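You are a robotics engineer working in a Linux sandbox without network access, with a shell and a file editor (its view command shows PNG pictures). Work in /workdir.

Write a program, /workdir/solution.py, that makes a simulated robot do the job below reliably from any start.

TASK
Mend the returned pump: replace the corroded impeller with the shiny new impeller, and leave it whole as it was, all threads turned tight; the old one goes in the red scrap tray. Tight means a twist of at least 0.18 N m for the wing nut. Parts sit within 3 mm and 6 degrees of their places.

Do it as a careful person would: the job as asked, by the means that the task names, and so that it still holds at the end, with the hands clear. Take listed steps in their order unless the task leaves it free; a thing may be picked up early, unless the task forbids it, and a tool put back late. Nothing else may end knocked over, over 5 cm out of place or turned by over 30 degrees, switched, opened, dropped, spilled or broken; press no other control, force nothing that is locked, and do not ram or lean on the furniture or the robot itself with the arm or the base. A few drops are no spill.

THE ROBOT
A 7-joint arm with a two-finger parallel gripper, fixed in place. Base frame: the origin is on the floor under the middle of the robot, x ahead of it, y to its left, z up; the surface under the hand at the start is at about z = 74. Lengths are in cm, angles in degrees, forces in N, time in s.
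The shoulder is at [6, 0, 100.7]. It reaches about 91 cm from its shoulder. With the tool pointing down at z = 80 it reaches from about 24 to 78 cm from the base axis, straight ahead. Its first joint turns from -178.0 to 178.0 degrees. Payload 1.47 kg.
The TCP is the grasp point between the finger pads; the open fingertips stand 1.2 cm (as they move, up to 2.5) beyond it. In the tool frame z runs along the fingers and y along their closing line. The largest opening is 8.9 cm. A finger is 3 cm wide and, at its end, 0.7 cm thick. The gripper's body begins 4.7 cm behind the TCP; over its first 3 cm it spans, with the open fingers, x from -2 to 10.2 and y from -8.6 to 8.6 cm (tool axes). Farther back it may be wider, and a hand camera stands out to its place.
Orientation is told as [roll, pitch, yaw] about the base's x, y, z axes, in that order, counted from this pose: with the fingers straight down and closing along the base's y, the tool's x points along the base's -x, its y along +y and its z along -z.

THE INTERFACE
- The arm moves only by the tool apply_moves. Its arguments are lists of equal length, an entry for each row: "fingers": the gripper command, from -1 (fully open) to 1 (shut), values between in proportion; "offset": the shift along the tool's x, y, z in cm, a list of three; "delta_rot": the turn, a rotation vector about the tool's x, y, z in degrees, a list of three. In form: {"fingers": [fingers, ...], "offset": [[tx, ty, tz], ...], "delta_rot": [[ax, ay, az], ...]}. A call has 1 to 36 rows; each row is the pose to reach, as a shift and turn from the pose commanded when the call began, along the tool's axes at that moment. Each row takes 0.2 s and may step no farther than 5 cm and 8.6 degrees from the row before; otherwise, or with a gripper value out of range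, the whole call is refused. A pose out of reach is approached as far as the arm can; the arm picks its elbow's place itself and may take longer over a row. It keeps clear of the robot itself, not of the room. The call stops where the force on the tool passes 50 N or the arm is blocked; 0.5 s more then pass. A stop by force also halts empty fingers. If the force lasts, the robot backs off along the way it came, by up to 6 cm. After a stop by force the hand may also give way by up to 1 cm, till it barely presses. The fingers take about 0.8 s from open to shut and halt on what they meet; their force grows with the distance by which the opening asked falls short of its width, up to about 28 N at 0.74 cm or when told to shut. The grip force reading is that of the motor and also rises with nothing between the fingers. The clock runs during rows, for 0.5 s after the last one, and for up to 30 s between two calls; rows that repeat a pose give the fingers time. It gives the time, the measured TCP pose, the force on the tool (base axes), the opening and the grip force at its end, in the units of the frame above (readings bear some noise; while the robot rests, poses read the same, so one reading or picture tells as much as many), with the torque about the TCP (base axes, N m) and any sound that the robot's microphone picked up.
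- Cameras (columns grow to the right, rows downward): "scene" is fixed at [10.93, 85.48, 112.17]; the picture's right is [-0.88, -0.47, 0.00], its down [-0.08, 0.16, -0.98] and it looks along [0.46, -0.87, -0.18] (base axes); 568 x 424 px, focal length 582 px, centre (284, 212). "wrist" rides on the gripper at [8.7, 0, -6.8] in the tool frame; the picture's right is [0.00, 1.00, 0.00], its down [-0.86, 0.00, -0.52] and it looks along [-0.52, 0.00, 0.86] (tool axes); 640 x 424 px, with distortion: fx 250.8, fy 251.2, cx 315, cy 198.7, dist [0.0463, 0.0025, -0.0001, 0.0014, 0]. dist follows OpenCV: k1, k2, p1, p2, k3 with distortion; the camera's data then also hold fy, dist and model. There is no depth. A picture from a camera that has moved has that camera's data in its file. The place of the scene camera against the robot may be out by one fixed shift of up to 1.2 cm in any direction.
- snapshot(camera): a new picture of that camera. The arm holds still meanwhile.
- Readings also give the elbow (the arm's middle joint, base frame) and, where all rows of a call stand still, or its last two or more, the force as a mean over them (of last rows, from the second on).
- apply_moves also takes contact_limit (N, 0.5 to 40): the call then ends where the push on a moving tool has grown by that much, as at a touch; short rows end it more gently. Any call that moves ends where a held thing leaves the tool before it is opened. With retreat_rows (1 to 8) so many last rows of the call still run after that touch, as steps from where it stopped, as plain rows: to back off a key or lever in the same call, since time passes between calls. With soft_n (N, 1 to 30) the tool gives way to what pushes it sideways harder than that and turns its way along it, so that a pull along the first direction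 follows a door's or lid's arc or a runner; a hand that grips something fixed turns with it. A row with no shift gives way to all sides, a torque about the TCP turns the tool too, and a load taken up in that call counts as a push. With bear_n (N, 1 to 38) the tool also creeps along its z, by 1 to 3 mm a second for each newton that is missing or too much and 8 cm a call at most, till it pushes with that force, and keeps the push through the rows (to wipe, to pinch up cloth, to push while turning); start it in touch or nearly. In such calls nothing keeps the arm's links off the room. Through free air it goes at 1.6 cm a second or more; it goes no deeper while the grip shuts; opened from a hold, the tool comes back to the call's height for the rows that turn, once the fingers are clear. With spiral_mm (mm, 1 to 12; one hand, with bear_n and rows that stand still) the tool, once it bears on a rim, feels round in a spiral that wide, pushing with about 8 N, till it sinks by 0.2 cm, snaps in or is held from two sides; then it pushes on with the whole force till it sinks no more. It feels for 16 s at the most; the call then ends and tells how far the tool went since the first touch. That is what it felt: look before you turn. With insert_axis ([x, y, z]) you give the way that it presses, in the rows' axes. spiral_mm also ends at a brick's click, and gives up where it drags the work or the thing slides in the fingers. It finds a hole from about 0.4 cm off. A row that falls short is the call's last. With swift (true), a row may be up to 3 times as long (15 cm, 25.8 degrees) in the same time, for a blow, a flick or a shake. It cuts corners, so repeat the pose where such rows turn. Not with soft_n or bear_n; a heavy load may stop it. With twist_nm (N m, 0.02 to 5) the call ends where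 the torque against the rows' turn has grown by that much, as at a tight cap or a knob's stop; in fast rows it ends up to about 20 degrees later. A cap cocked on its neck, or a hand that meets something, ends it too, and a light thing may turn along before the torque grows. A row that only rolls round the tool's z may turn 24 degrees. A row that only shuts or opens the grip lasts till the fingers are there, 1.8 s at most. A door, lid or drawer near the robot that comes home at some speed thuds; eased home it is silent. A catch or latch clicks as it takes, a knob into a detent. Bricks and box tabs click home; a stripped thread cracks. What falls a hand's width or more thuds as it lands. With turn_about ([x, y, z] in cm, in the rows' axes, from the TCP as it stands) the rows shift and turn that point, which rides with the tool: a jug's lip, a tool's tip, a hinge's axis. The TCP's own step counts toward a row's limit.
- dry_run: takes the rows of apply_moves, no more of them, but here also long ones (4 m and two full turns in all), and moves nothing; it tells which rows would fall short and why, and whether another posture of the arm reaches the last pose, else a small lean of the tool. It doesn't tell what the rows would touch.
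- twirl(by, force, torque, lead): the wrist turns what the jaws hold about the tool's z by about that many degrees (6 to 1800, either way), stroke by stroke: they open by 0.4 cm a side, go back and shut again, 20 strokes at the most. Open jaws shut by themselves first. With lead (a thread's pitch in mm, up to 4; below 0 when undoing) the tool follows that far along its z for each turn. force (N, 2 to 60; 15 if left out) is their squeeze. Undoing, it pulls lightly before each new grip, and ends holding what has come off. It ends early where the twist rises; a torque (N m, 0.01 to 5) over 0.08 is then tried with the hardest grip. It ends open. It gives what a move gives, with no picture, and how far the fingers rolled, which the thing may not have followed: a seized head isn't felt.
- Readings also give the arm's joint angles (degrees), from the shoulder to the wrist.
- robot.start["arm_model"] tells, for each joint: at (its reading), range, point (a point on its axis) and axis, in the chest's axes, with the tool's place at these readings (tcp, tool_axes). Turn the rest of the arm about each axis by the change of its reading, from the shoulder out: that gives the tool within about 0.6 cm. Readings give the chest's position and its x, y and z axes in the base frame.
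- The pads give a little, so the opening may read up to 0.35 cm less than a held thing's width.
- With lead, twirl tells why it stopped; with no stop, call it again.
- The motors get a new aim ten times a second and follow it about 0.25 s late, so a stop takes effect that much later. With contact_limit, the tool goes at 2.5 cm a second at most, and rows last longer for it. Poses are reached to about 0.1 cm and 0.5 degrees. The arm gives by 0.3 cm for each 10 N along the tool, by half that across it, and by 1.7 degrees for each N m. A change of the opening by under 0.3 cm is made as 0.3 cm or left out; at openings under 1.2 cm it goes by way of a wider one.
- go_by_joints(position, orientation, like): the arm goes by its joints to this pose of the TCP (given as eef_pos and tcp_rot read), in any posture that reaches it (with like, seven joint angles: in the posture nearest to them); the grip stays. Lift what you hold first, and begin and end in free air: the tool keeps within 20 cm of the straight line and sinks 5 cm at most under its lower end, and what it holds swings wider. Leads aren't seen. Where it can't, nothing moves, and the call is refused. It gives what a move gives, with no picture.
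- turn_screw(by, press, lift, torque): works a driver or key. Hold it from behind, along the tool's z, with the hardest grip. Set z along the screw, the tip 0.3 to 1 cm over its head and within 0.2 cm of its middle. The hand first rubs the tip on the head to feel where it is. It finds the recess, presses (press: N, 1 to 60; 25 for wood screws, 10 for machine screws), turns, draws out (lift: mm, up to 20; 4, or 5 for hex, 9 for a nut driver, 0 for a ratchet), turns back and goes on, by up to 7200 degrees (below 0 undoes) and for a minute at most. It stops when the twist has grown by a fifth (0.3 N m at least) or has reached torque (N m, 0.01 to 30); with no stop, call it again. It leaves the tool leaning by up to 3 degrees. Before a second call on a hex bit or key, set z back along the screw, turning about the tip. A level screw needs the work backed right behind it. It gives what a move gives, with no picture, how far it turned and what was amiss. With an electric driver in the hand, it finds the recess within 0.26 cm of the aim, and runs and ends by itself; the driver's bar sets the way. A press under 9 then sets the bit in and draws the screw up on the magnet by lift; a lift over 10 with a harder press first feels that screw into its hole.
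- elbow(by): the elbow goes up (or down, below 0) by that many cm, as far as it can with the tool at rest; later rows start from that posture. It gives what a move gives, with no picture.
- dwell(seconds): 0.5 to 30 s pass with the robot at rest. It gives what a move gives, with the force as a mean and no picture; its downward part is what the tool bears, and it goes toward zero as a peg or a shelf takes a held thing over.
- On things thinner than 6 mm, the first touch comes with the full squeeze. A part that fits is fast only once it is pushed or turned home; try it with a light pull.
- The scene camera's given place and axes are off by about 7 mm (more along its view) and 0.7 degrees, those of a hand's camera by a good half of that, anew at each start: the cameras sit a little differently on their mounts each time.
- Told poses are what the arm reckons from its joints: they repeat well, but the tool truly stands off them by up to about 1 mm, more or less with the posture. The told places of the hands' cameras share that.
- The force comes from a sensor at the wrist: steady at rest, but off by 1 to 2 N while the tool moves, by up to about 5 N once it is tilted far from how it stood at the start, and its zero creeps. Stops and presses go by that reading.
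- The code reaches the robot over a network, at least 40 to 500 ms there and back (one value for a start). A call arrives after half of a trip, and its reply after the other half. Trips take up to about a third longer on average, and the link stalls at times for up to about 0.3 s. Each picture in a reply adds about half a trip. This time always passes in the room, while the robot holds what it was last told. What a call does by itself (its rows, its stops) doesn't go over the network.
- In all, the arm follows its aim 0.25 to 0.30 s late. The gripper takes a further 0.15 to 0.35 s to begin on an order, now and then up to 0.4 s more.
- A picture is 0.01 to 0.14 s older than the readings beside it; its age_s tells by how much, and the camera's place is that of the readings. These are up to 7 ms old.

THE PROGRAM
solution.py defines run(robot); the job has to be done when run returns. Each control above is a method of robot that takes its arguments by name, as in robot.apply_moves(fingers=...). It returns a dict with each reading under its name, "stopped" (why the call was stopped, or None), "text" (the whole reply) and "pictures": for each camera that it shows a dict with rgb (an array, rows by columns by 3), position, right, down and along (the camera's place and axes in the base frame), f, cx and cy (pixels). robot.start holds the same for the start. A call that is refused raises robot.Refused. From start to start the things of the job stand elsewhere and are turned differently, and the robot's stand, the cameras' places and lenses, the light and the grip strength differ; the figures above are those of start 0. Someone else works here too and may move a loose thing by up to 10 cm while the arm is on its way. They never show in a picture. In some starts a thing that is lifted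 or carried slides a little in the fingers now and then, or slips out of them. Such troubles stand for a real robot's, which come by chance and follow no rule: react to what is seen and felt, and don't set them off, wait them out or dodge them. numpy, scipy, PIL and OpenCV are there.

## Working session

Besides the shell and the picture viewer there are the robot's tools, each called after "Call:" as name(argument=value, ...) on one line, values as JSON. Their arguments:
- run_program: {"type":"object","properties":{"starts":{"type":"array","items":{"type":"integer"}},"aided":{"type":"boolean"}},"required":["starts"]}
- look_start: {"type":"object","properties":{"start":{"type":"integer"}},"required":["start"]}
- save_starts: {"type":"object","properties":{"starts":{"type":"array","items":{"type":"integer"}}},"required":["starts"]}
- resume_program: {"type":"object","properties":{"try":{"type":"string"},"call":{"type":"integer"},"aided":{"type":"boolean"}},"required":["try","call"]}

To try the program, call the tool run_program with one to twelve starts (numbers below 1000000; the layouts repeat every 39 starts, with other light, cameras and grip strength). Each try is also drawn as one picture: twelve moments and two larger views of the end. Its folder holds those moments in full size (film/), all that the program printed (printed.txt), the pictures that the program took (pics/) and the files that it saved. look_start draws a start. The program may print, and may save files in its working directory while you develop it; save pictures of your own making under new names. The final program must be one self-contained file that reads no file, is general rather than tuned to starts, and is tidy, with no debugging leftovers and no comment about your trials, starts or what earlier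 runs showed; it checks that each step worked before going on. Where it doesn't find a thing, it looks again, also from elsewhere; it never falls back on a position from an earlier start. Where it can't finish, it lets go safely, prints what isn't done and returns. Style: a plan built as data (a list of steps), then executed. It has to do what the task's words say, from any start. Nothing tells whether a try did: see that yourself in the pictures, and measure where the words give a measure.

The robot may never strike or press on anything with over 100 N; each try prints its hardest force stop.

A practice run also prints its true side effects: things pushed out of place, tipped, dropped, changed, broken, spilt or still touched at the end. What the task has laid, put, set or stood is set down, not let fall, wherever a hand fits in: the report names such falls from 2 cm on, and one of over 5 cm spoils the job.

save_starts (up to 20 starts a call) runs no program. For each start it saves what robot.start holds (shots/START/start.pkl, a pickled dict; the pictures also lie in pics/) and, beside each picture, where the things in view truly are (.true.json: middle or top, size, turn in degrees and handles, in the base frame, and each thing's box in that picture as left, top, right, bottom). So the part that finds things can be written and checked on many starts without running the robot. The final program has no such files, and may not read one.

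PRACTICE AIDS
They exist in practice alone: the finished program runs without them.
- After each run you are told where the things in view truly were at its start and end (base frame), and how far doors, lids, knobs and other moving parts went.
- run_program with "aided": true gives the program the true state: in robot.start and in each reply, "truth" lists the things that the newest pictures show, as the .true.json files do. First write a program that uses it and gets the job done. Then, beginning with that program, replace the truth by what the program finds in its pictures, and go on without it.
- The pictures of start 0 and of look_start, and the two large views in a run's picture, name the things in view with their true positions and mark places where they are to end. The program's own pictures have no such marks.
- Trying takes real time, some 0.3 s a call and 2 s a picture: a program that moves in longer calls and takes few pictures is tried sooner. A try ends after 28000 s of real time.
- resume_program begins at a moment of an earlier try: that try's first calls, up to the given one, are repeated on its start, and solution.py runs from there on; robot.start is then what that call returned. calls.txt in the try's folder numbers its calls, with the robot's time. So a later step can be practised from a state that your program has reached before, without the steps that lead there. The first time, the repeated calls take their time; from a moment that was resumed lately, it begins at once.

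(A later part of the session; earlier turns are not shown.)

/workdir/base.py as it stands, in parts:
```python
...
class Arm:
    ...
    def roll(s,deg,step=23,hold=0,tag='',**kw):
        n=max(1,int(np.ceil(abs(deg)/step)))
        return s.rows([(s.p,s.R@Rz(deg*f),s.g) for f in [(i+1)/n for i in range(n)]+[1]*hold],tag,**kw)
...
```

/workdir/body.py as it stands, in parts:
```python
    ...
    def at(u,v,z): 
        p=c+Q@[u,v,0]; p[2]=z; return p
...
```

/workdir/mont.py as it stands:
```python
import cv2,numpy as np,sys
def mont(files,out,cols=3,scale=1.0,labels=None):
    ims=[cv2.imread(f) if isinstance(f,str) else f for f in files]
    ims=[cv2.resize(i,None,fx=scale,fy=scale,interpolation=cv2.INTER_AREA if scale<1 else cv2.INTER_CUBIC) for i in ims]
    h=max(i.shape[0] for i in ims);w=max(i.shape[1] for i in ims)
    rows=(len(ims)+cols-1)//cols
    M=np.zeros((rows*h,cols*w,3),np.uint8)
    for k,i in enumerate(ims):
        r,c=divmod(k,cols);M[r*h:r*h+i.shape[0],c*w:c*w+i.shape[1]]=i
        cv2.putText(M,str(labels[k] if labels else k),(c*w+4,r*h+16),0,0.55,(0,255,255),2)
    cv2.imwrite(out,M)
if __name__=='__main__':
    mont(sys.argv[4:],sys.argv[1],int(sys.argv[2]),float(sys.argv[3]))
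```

View /workdir/v/a.png

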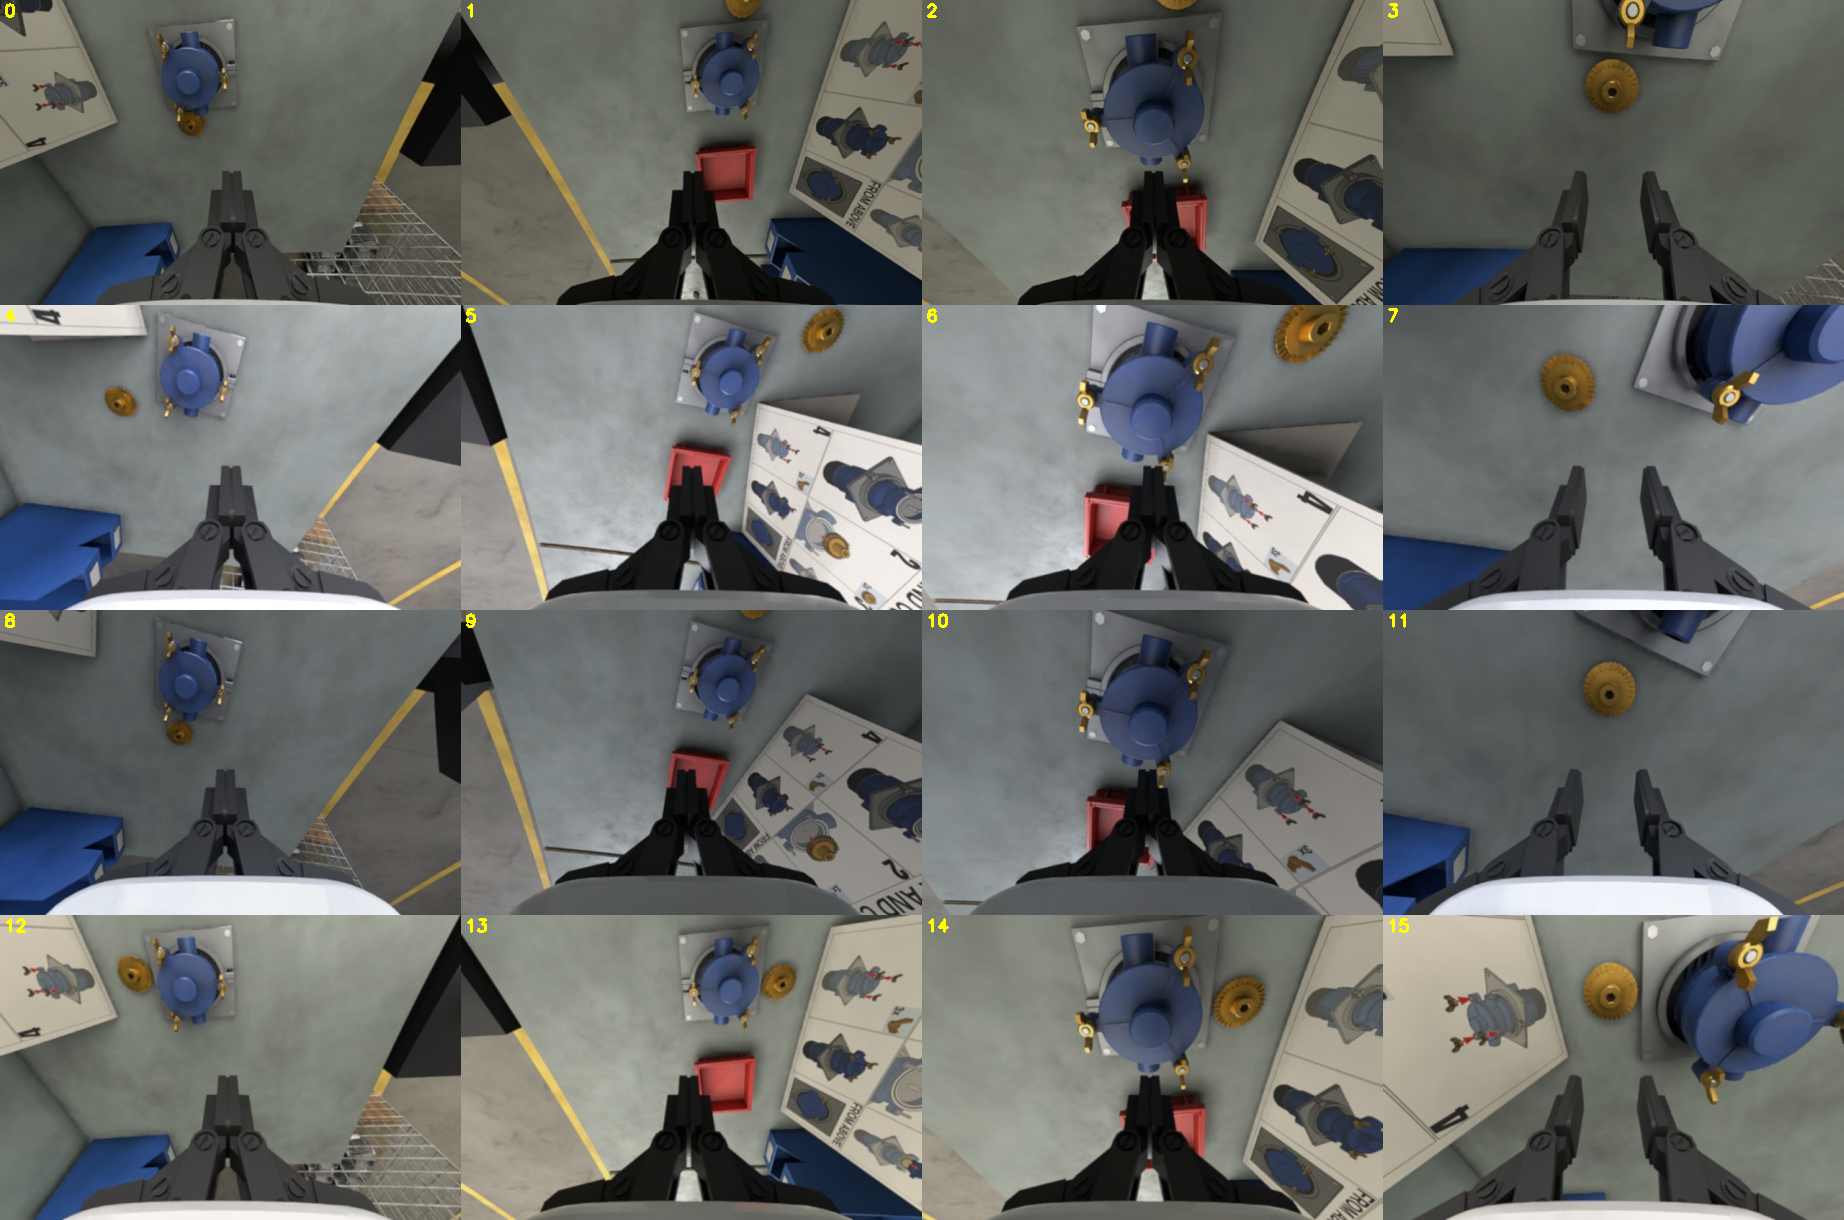

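```bash
mkdir -p /workdir/src; cd /workdir; cat > vis0.py <<'E'
import numpy as np, cv2, pickle
from scipy.spatial.transform import Rotation as Rot
from scipy.optimize import least_squares
R0=np.diag([-1.,1.,-1.])
def rpy(r,p,y): return Rot.from_euler('xyz',[r,p,y],degrees=True).as_matrix()@R0
def Rz(a):
    c,s=np.cos(np.radians(a)),np.sin(np.radians(a)); return np.array([[c,-s,0],[s,c,0],[0,0,1.]])
def ring(r,z,n=24,at=(0,0)):
    a=np.arange(n)*2*np.pi/n; r=r*2/(1+np.cos(np.pi/n))
    return np.c_[at[0]+r*np.cos(a),at[1]+r*np.sin(a),np.full(n,z)]
class View:
    def __init__(s,f):
        d=pickle.load(open(f,'rb')); P=d['P']; s.d=d
        s.rgb=P['rgb'].astype(np.float32)
        s.K=np.array([[P['f'],0,P['cx']],[0,P.get('fy',P['f']),P['cy']],[0,0,1]]); s.dist=np.array(P.get('dist',np.zeros(5)),float)
        s.R0=Rot.from_matrix(np.c_[P['right'],P['down'],P['along']]).as_matrix(); s.C0=np.array(P['position'],float)
        s.cal(np.zeros(6)); s.p=np.array(d['eef']); s.T=rpy(*d['rot']); s.gap=d.get('gap')
    def cal(s,c):
        s.R=s.R0@Rot.from_rotvec(c[:3],degrees=True).as_matrix(); s.C=s.C0+s.R0@c[3:6]
    def flat(s,X):
        q=(X-s.C)@s.R; return q[...,:2]/q[...,2:]*s.K[0,0]
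    def pix(s,X):
        q=(X-s.C)@s.R; x,y=q[...,0]/q[...,2],q[...,1]/q[...,2]; r=x*x+y*y; k1,k2,p1,p2,k3=s.dist
        k=1+r*(k1+r*(k2+r*k3))
        return np.stack([(x*k+2*p1*x*y+p2*(r+2*x*x))*s.K[0,0]+s.K[0,2],(y*k+2*p2*x*y+p1*(r+2*y*y))*s.K[1,1]+s.K[1,2]],-1)
    def unpix(s,uv): return cv2.undistortPoints(np.asarray(uv,float).reshape(-1,1,2),s.K,s.dist).reshape(-1,2)*s.K[0,0]
def sdist(polys,pts):
    out=np.full(len(pts),1e9)
    for q in polys:
        h=q[cv2.convexHull(q.astype(np.float32),returnPoints=False).ravel()]
        e=np.roll(h,-1,0)-h; n=np.c_[e[:,1],-e[:,0]]/np.maximum(np.hypot(*e.T),1e-9)[:,None]
        out=np.minimum(out,(pts@n.T-(h*n).sum(1)).max(1))
    return out
def brass(v):
    r,g,b=np.moveaxis(v.rgb,2,0)
    return np.minimum((g-b),(r-b)*0.7)/(g+b+12)
def contour(v,F,thr,box,up=3):
    x0,y0,x1,y1=box; x0=max(x0,0);y0=max(y0,0)
    m=(cv2.resize(F[y0:y1,x0:x1],None,fx=up,fy=up,interpolation=cv2.INTER_CUBIC)>thr).astype(np.uint8)
    cs=[c[:,0] for c in cv2.findContours(m,cv2.RETR_EXTERNAL,cv2.CHAIN_APPROX_NONE)[0] if len(c)>8*up]
    if not cs: return np.zeros((0,2))
    c=np.concatenate(cs); c=c[(c[:,0]>0)&(c[:,1]>0)&(c[:,0]<m.shape[1]-1)&(c[:,1]<m.shape[0]-1)][::2]
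    return (c+0.5)/up-0.5+[x0,y0]
def nut(g):
    rb,rt,h,t=g[:4]; w=np.reshape(g[4:],(-1,2))
    W=np.array([[r,y,z] for r,z in w for y in (-t,t)])
    return [np.r_[ring(rb,0),ring(rt,h-0.1),ring(rt-0.1,h)],W,W*[-1,1,1]]
G0=np.array([0.7,0.67,0.9,0.175, 0.6,0.15,1.6,1.05,1.6,1.7,1.15,1.8,0.6,0.9])
E
cat > t1.py <<'E'
from vis0 import *
import sys
from mont import mont
def setup(s,names,R='011'):
    V=[View(f'runs/{R}_start{s}/{n}.pkl') for n in names]
    T=V[0].d['truth']; cov=[t for t in T if 'cover' in t['name']][0]; py=cov['yaw']+90
    c=np.array(cov['centre'])+Rz(py)@[0.85,0,0]; 
    return V,np.array([c[0],c[1],py])
def nuts(P,g,rad=5.3):
    return [[ (q@Rz(P[2]-90).T+np.array([P[0],P[1],82.2])+Rz(P[2]+180+120*k)@[rad,0,0]) for q in nut(g)] for k in range(3)]
def edges(V,P,g,thr=0.13):
    E=[]
    for v in V:
        F=brass(v)
        for k,parts in enumerate(nuts(P,g)):
            uv=v.pix(np.concatenate(parts)); lo=(uv.min(0)-14).astype(int); hi=(uv.max(0)+14).astype(int)
            if uv[:,1].min()<2 or (hi[1]>235 and abs(uv[:,0].mean()-315)<60 and v.gap<1): continue
            pts=contour(v,F,thr,(lo[0],lo[1],hi[0],hi[1]))
            if len(pts)>10: E.append((v,k,v.unpix(pts),pts))
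    return E
def res(E,P,g,cal,rad=5.3):
    N=nuts(P,g,rad)
    for v in {e[0] for e in E}: v.cal(cal)
    return np.concatenate([sdist([v.flat(q) for q in N[k]],pts) for v,k,pts,_ in E])
if __name__=='__main__':
  ims=[]
  for s in range(12):
    V,P=setup(s,['C1','C2','C3','C4','C5','S1','S2']); P0=P.copy()
    E=edges(V,P,G0); x=np.r_[P,np.zeros(6),0]
    f=lambda x: np.r_[res(E,x[:3],G0,x[3:9])-x[9],x[3:9]*1.0]
    for sc in (4,1,0.4): x=least_squares(f,x,loss='cauchy',f_scale=sc,diff_step=None,x_scale=1).x
    r=f(x)
    x2=least_squares(lambda y:np.r_[res(E,y[:3],y[11:],y[3:9],y[10])-y[9],y[3:9],(y[11:]-G0)*3],np.r_[x,5.3,G0],loss='cauchy',f_scale=0.4).x
    print(s,'dP',np.round(x[:3]-P0,2),'cal',np.round(x[3:],2),'med',np.round(np.median(abs(r)),2),'|',np.round(x2[9:],2))
    f(x)
    if s in (0,1,4,8):
      for v,k,pts,raw in E[:8]:
        c=raw.mean(0).astype(int); S=4; im=cv2.warpAffine(v.rgb[...,::-1].astype(np.uint8),np.array([[S,0,-(c[0]-28)*S],[0,S,-(c[1]-28)*S]],float),(56*S,56*S),flags=cv2.INTER_CUBIC)
        for q in nuts(x[:3],G0)[k]: cv2.polylines(im,[cv2.convexHull(((v.pix(q)-(c-28))*S).round().astype(np.int32))],True,(0,255,0),1)
        for p in raw: im[tuple(np.clip(((p-(c-28))*S).round().astype(int)[::-1],0,56*S-1))]=(0,0,255)
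        ims.append(im)
  mont(ims,'v/a.png',8)
E
time python3 t1.py
```

```text
0 dP [ 0.08 -0.1  -0.02] cal [-0.07 -0.15 -0.07 -0.27 -0.49 -0.36 -0.25] med 0.57 | [-0.11  5.33  0.63  0.71  0.89  0.17  0.72  0.61  1.61  1.05  1.57  1.74
  1.11  1.85  0.5   1.24]
1 dP [-0.12 -0.11 -0.05] cal [ 0.17 -0.24 -0.01 -0.2   0.31  0.01 -0.81] med 0.49 | [-0.62  5.32  0.64  0.71  0.8   0.16  0.82  0.53  1.59  1.03  1.59  1.63
  1.14  1.84  0.51  0.97]
2 dP [-0.12  0.13  0.08] cal [ 0.05  0.04 -0.18  0.23 -0.29  0.56 -0.4 ] med 0.52 | [-0.37  5.32  0.65  0.71  0.88  0.16  0.86  0.41  1.63  1.01  1.58  1.72
  1.17  1.92  0.5   1.18]
3 dP [0.18 0.03 0.29] cal [ 0.21 -0.1  -0.3   0.06 -0.37 -0.64 -0.18] med 0.48 | [0.   5.33 0.63 0.7  0.87 0.17 0.81 0.5  1.6  0.96 1.57 1.7  1.11 1.81
 0.53 1.1 ]
4 dP [0.07 0.07 0.1 ] cal [-0.03  0.71  0.1   0.21 -0.08  0.09 -0.29] med 0.5 | [-0.07  5.31  0.64  0.7   0.86  0.16  0.85  0.46  1.58  0.92  1.59  1.69
  1.19  1.9   0.5   1.16]
5 dP [-0.02 -0.17 -0.3 ] cal [-0.33  0.26  0.4  -0.24  0.1  -0.41 -0.36] med 0.51 | [-0.33  5.35  0.64  0.72  0.89  0.17 -0.12  0.16  1.6   0.95  1.61  1.69
  1.12  1.89  0.6   0.9 ]
6 dP [ 0.03 -0.14 -0.04] cal [ 0.23  0.27 -0.36 -0.47  0.23  0.82 -0.65] med 0.52 | [-0.38  5.34  0.65  0.7   0.83  0.16  0.75  0.33  1.62  1.01  1.57  1.67
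  1.17  1.84  0.58  1.18]
7 dP [0.19 0.   0.04] cal [-0.03  0.1   0.01  0.08  0.13 -0.04  0.03] med 0.46 | [0.16 5.32 0.63 0.7  0.87 0.17 0.7  0.36 1.58 0.91 1.6  1.69 1.13 1.87
 0.54 1.07]
8 dP [-0.03 -0.    0.13] cal [-0.25  0.11 -0.24  0.08  0.21 -0.74 -0.68] med 0.55 | [-0.55  5.3   0.63  0.71  0.86  0.18  0.75  0.74  1.62  1.13  1.57  1.74
  1.11  1.87  0.52  1.11]
9 dP [ 0.21  0.03 -0.11] cal [-0.75  0.06 -0.11 -0.06  0.12  0.04 -0.48] med 0.51 | [-0.28  5.33  0.65  0.71  0.81  0.17  0.8   0.55  1.6   1.01  1.6   1.66
  1.14  1.82  0.5   1.1 ]
10 dP [ 0.1   0.05 -0.  ] cal [ 0.38  0.17  0.08 -0.05 -0.26  0.37 -0.36] med 0.48 | [-0.09  5.31  0.63  0.7   0.83  0.16  0.78  0.49  1.57  0.96  1.58  1.67
  1.13  1.83  0.53  1.02]
11 dP [-0.08 -0.04 -0.1 ] cal [ 0.34 -0.25  0.4  -0.47  0.57  0.32 -0.75] med 0.51 | [-0.42  5.33  0.64  0.71  0.83  0.17  0.68  0.73  1.61  1.02  1.56  1.74
  1.12  1.81  0.49  0.96]
real	0m24.783s
user	0m48.540s
sys	0m0.104s
```

View /workdir/v/a.png

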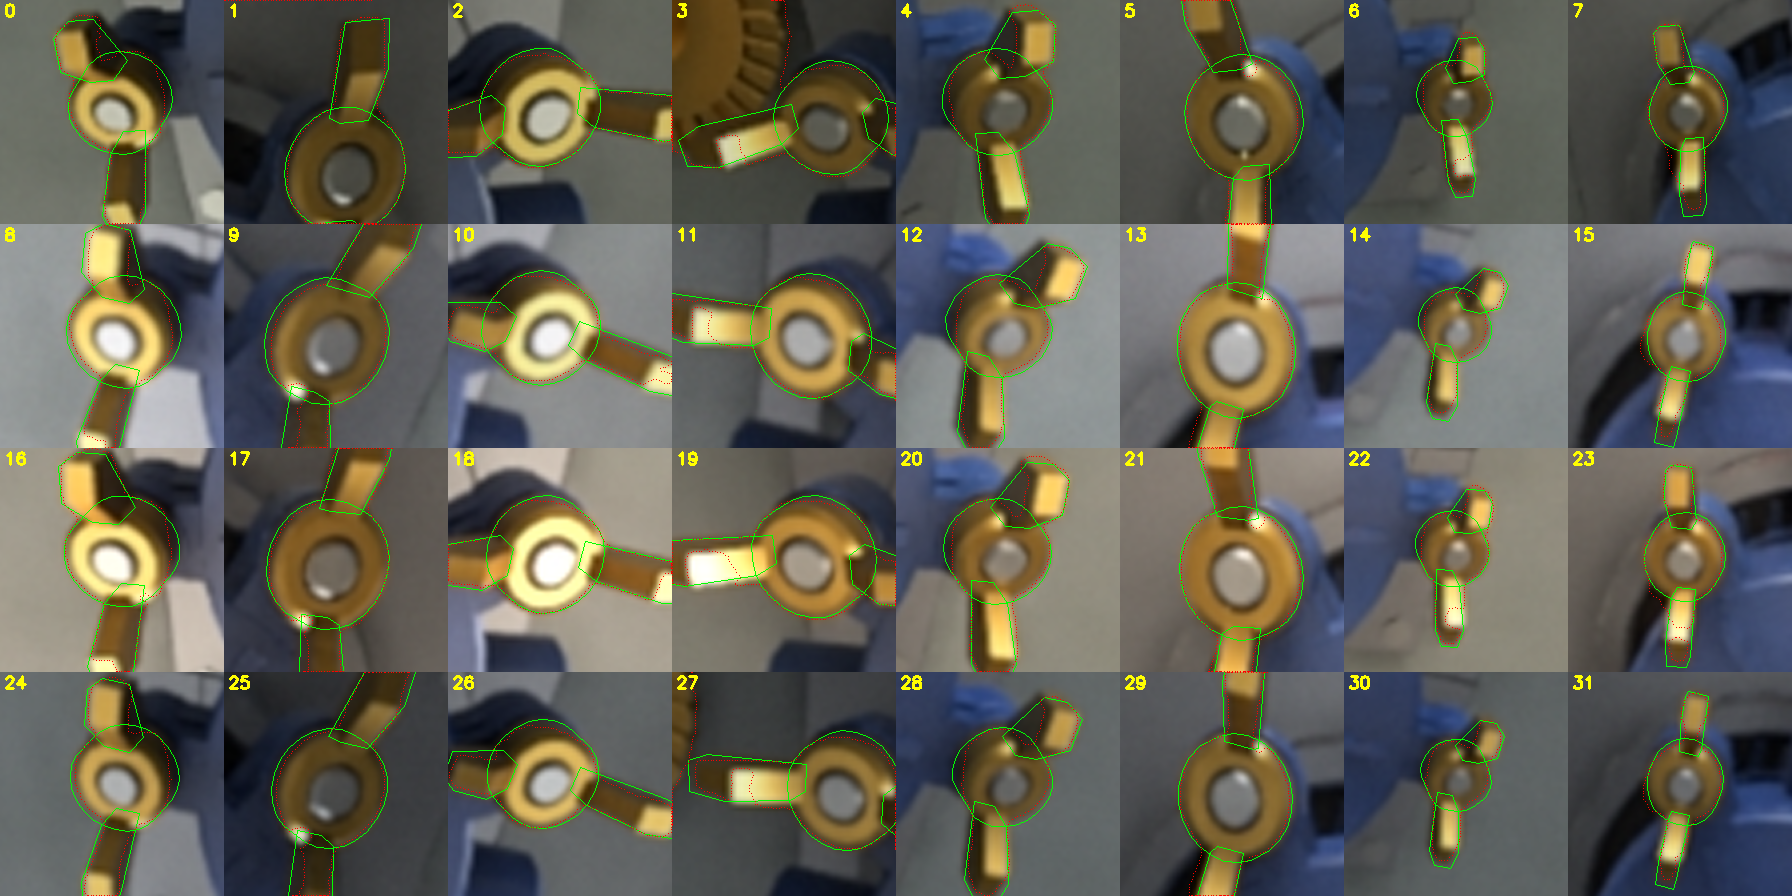

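```bash
cd /workdir; cat >> vis0.py <<'E'
def outline(v,parts,spacing=1.5):
    polys=[v.pix(q) for q in parts]; P=[];N=[]
    for i,q in enumerate(polys):
        h=q[cv2.convexHull(q.astype(np.float32),returnPoints=False).ravel()]
        e=np.roll(h,-1,0)-h; L=np.hypot(*e.T); S=np.r_[0,np.cumsum(L)]
        t=np.arange(0,S[-1],spacing); k=np.searchsorted(S,t,'right')-1
        p=h[k]+e[k]*((t-S[k])/L[k])[:,None]; n=np.c_[e[k,1],-e[k,0]]/L[k,None]
        keep=sdist(polys[:i]+polys[i+1:],p)>0.7
        P.append(p[keep]);N.append(n[keep])
    return np.concatenate(P),np.concatenate(N)
def sample(img,uv):
    uv=np.asarray(uv,np.float32)
    return cv2.remap(img,uv[...,0],uv[...,1],cv2.INTER_CUBIC,borderMode=cv2.BORDER_REPLICATE)
def snap_edges(v,p,n,reach=2.0):
    r,g,b=np.moveaxis(v.rgb,2,0)
    img=np.dstack([(r+g+b)/3*0.5,r-b,g-(r+b)/2])
    t=np.arange(-reach-0.5,reach+0.51,0.25)
    prof=sample(img,p[:,None]+n[:,None]*t[None,:,None])
    G=np.linalg.norm(prof[:,4:]-prof[:,:-4],axis=2); t=t[2:-2]
    peak=(G[:,1:-1]>=G[:,2:])&(G[:,1:-1]>G[:,:-2])
    S=np.where(peak,np.sqrt(G[:,1:-1])*np.exp(-0.5*(t[1:-1]/reach)**2),0); k=S.argmax(1)+1; i=np.arange(len(p))
    a,b,c=G[i,k-1],G[i,k],G[i,k+1]
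    off=t[k]+0.125*(a-c)/np.minimum(a-2*b+c,-1e-6)
    ok=(S.max(1)>2)&(p[:,0]>3)&(p[:,0]<636)&(p[:,1]>3)&(p[:,1]<420)
    return (p+n*off[:,None])[ok]
E
cat > t2.py <<'E'
from t1 import *
def snapped(V,P,g,rad=5.3):
    E=[]
    for v in V:
        for k,parts in enumerate(nuts(P,g,rad)):
            uv=v.pix(np.concatenate(parts))
            if uv[:,1].min()<2 or (uv[:,1].max()>221 and abs(uv[:,0].mean()-315)<60 and v.gap<1): continue
            pts=snap_edges(v,*outline(v,parts)); E.append((v,k,v.unpix(pts),pts))
    return E
G1=np.array([0.7,0.7,0.9,0.175, 0.6,0.15,1.6,1.0,1.6,1.7,1.15,1.85,0.55,1.0])
CAL={}
if __name__=='__main__':
  for s in range(12):
    V,P=setup(s,['C1','C2','C3','C4','C5','S1','S2']); P0=P.copy()
    E=edges(V,P,G1); x=np.r_[P,np.zeros(6),0]
    f=lambda x: np.r_[res(E,x[:3],G1,x[3:9])-x[9],x[3:9]*1.0]
    for sc in (4,1): x=least_squares(f,x,loss='cauchy',f_scale=sc).x
    y=np.r_[x[:9],0,5.3,G1]
    for it in range(3):
        res(E,y[:3],y[11:],y[3:9],y[10]); E=snapped(V,y[:3],y[11:],y[10])
        f2=lambda y:np.r_[res(E,y[:3],y[11:],y[3:9],y[10]),y[9],y[3:9],(y[11:]-G1)*3]
        y=least_squares(f2,y,loss='cauchy',f_scale=0.3).x
    print(s,'dP',np.round(y[:3]-P0,2),'cal',np.round(y[3:9],2),'med',np.round(np.median(abs(f2(y))),2),'|',*np.round(y[10:],2))
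    CAL[s]=y[3:9]
    out=[]
    for v in V[:5]:
        Ev=[e for e in E if e[0] is v]
        z=least_squares(lambda z:res(Ev,y[:3]+z,y[11:],y[3:9],y[10]),np.zeros(3),loss='cauchy',f_scale=0.3).x; out.append(np.round(z[:2],3).tolist())
    print('     ',out)
  pickle.dump(CAL,open('cal.pkl','wb'))
E
export OMP_NUM_THREADS=1 OPENBLAS_NUM_THREADS=1; time python3 t2.py; python3 -c "
import pickle; print([t for t in pickle.load(open('runs/004_start4/e7.pkl','rb'))['truth'] if t['name']=='leaflet'])"
```

```text
0 dP [ 0.07 -0.09  0.24] cal [-0.06 -0.06 -0.25 -0.29 -0.35 -0.58] med 0.21 | 5.29 0.63 0.69 0.97 0.16 0.59 0.17 1.6 1.02 1.59 1.82 1.12 1.95 0.41 1.04
      [[0.002, 0.005], [-0.008, -0.003], [-0.006, -0.0], [-0.007, -0.009], [0.005, -0.008]]
[{'name': 'leaflet', 'centre': [90.2, -11.0, 87.3], 'size': [42.0, 19.3, 26.5], 'yaw': -88.0, 'tilt': 0, 'foot_top_z': [74.0, 100.5]}]Traceback (most recent call last):
  File "/workdir/t2.py", line 20, in <module>
    res(E,y[:3],y[11:],y[3:9],y[10]); E=snapped(V,y[:3],y[11:],y[10])
                                        ~~~~~~~^^^^^^^^^^^^^^^^^^^^^^
  File "/workdir/t2.py", line 8, in snapped
    pts=snap_edges(v,*outline(v,parts)); E.append((v,k,v.unpix(pts),pts))
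                                                       ~~~~~~~^^^^^
  File "/workdir/vis0.py", line 26, in unpix
    def unpix(s,uv): return cv2.undistortPoints(np.asarray(uv,float).reshape(-1,1,2),s.K,s.dist).reshape(-1,2)*s.K[0,0]
                            ~~~~~~~~~~~~~~~~~~~^^^^^^^^^^^^^^^^^^^^^^^^^^^^^^^^^^^^^^^^^^^^^^^^^
cv2.error: OpenCV(4.12.0) /io/opencv/modules/calib3d/src/undistort.dispatch.cpp:347: error: (-215:Assertion failed) CV_IS_MAT(_src) && CV_IS_MAT(_dst) && (_src->rows == 1 || _src->cols == 1) && (_dst->rows == 1 || _dst->cols == 1) && _src->cols + _src->rows - 1 == _dst->rows + _dst->cols - 1 && (CV_MAT_TYPE(_src->type) == CV_32FC2 || CV_MAT_TYPE(_src->type) == CV_64FC2) && (CV_MAT_TYPE(_dst->type) == CV_32FC2 || CV_MAT_TYPE(_dst->type) == CV_64FC2) in function 'cvUndistortPointsInternal'


real	0m3.334s
user	0m3.080s
sys	0m0.155s
```

```bash
cd /workdir && ls && cat base.py && cat body.py
```

```text
base.py
body.py
mont.py
pics
runs
shots
solution.py
src
start0
t1.py
t2.py
tab.py
v
vis0.py
import numpy as np, cv2, os, pickle, time
from scipy.spatial.transform import Rotation as Rot
R0=np.diag([-1.,1.,-1.])
def rpy(r,p,y): return Rot.from_euler('xyz',[r,p,y],degrees=True).as_matrix()@R0
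def Rz(a): return Rot.from_euler('z',a,degrees=True).as_matrix()
def wrap(a,p=360): return (a+p/2)%p-p/2
_log=open('log.txt','w')
def log(*a):
    _log.write(' '.join(str(x) for x in a)+'\n'); _log.flush()
def G(w): return float(np.clip(1-2*w/8.9,-1,1))
def tr(r,name): return [t for t in r['truth'] if name in t['name']]
class Arm:
    def __init__(s,robot):
        s.r=robot; s.last=robot.start; s.sync(); s.g=-1.0 if s.last['grasp_force']<5 else 1.0
        if s.g<0: s.g=G(s.last['finger_gap'])
    def sync(s):
        s.p=np.array(s.last['eef_pos'],float); s.R=rpy(*s.last['tcp_rot'])
    @property
    def pos(s): return np.array(s.last['eef_pos'])
    def show(s,tag=''):
        l=s.last
        log(tag,'t',l['time_s'],l['eef_pos'],l['tcp_rot'],'F',l['contact_force'],'T',l['wrist_torque'],'gap',l['finger_gap'],l['grasp_force'],'J',[int(j) for j in l['joint angles']],'STOP '+l['stopped'] if l['stopped'] else '')
        extra=[x for x in l['text'].split('\n') if x.split(':')[0] not in ('time_s','eef_pos','tcp_rot','contact_force','wrist_torque','finger_gap','grasp_force','joint angles','elbow','chest position','chest axes',"joints allow a turn about the tool's z of") and not x.startswith('stopped in')]
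        if extra: log('    ',extra)
    def rows(s,rows,tag='',**kw):
        """rows: (p,R,g)"""
        for k in range(0,len(rows),36):
            part=rows[k:k+36]
            s.last=s.r.apply_moves(fingers=[float(r[2]) for r in part],offset=[(s.R.T@(r[0]-s.p)).tolist() for r in part],delta_rot=[Rot.from_matrix(s.R.T@r[1]).as_rotvec(degrees=True).tolist() for r in part],**kw)
            p0=s.p; s.p,s.R,s.g=part[-1]
            s.show(tag)
            if s.last['stopped']:
                if 'measured one' in s.last['stopped']: s.sync()
                else:
                    u=s.p-p0; s.p=p0+u*np.clip((s.pos-p0)@u/max(u@u,1e-9),0,1)
                break
        return s.last
    def move(s,p=None,R=None,g=None,step=4.5,rstep=8.0,hold=0,tag='',**kw):
        p=s.p if p is None else np.array(p,float); R=s.R if R is None else R
        g=s.g if g is None else g
        rv=Rot.from_matrix(s.R.T@R).as_rotvec()
        n=max(1,int(np.ceil(np.linalg.norm(p-s.p)/step)),int(np.ceil(np.degrees(np.linalg.norm(rv))/rstep)))
        fr=[(i+1)/n for i in range(n)]+[1]*hold
        return s.rows([(s.p+(p-s.p)*f,s.R@Rot.from_rotvec(rv*f).as_matrix(),g) for f in fr],tag,**kw)
    def roll(s,deg,step=23,hold=0,tag='',**kw):
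        n=max(1,int(np.ceil(abs(deg)/step)))
        return s.rows([(s.p,s.R@Rz(deg*f),s.g) for f in [(i+1)/n for i in range(n)]+[1]*hold],tag,**kw)
    def grip(s,w,hold=0): return s.move(g=G(w),hold=hold,tag='grip')
    def joints(s,p,yaw,pitch=0):
        b=np.degrees(np.arctan2(p[1],p[0]))
        s.last=s.r.go_by_joints(position=list(map(float,p)),orientation=[0,pitch,float(wrap(yaw))],like=[b,20,0,90,0,70,float(np.clip(wrap(180+b-yaw),-170,170))])
        s.p=np.array(p,float); s.R=rpy(0,pitch,yaw); s.show('joints')
    def go(s,p,yaw,g=None,tag='go'):
        y0=np.degrees(np.arctan2(-s.R[1,0],-s.R[0,0])); d=wrap(y0-yaw)
        db=np.degrees(np.arctan2(p[1],p[0])-np.arctan2(s.p[1],s.p[0]))
        j=s.last['joint angles'][6]+db
        d=min((d-360,d,d+360),key=lambda e:abs(j+e))
        if abs(d)>40: s.roll(d,tag='roll')
        return s.move(p,rpy(0,0,yaw),g,tag=tag)
    def snap(s,name,cam='wrist'):
        r=s.r.snapshot(camera=cam); P=r['pictures'][cam]
        pickle.dump({'P':P,'eef':s.last['eef_pos'],'rot':s.last['tcp_rot'],'truth':r.get('truth'),'gap':s.last['finger_gap']},open(f'{name}.pkl','wb'))
        cv2.imwrite(f'{name}.png',P['rgb'][...,::-1])
        if r.get('truth'): log('  SNAP',name,[(t['name'][:12],t.get('centre'),t['yaw'],t.get('tilt')) for t in r['truth'] if t['name'] not in ('scrap','leaflet','red scrap tray')])
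        return r
    def strokes(s,n,sign,**kw):
        """n half turns; begins open at the start angle, ends open at the start angle"""
        rows=[];p=s.p.copy();R=s.R
        for i in range(n):
            rows.append((p,R,1.))
            rows+=[(p,R@Rz(sign*22.5*(k+1)),1.) for k in range(8)]
            rows.append((p,R@Rz(sign*180),G(3.8)))
            rows+=[(p,R@Rz(sign*22.5*(7-k)),G(3.8)) for k in range(8)]
            if i%2==1 or i==n-1:
                s.rows(rows,'strokes',**kw); rows=[]
                s.move(s.p+[0,0,-sign*0.05*(i%2+1)]); p=s.p.copy()
def run(robot):
    a=Arm(robot)
    nuts=[np.array(t['centre']) for t in tr(robot.start,'nut')]
    c=np.mean(nuts,0); py=tr(robot.start,'cover')[0]['yaw']+90
    imp=np.array(tr(robot.start,'shiny')[0]['centre'])
    b=np.degrees(np.arctan2(c[1],c[0])); Q=Rz(b)
    a.move(g=G(0.0))
    def at(u,v,z): 
        p=c+Q@[u,v,0]; p[2]=z; return p
    a.joints(at(-6,3,104),b+90); a.move(hold=1); a.snap('S1')
    a.go(at(-6,-3,104),b-90); a.move(hold=1); a.snap('S2')
    a.go(at(0,-3,90),b-90); a.move(hold=1); a.snap('C1')
    a.go(at(-3,0,90),b-180); a.move(hold=1); a.snap('C2')
    a.go(at(0,3,90),b+90); a.move(hold=1); a.snap('C3')
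    a.go(at(0,0,95),b+90); a.move(hold=1); a.snap('C4')
    a.move(at(0,0,87.5),g=G(3.8),hold=2); a.snap('C5')
    a.move(at(0,0,90))
    bi=np.degrees(np.arctan2(imp[1],imp[0])); r=np.hypot(*imp[:2])
    t=imp+Rz(bi)@[min(0,75-r),0,0]
    if np.hypot(*(imp-c)[:2])>17 and r<72:
        a.go([t[0],t[1],90],bi+90); a.move([t[0],t[1],82]+Rz(bi)@[0,4,0],hold=2); a.snap('I1')
        a.move([t[0],t[1],78.5],hold=2); a.snap('I2')
    else:
        a.go([t[0],t[1],90],bi+90); a.move([t[0],t[1],88]+Rz(bi)@[0,4,0],hold=2); a.snap('I1')
```

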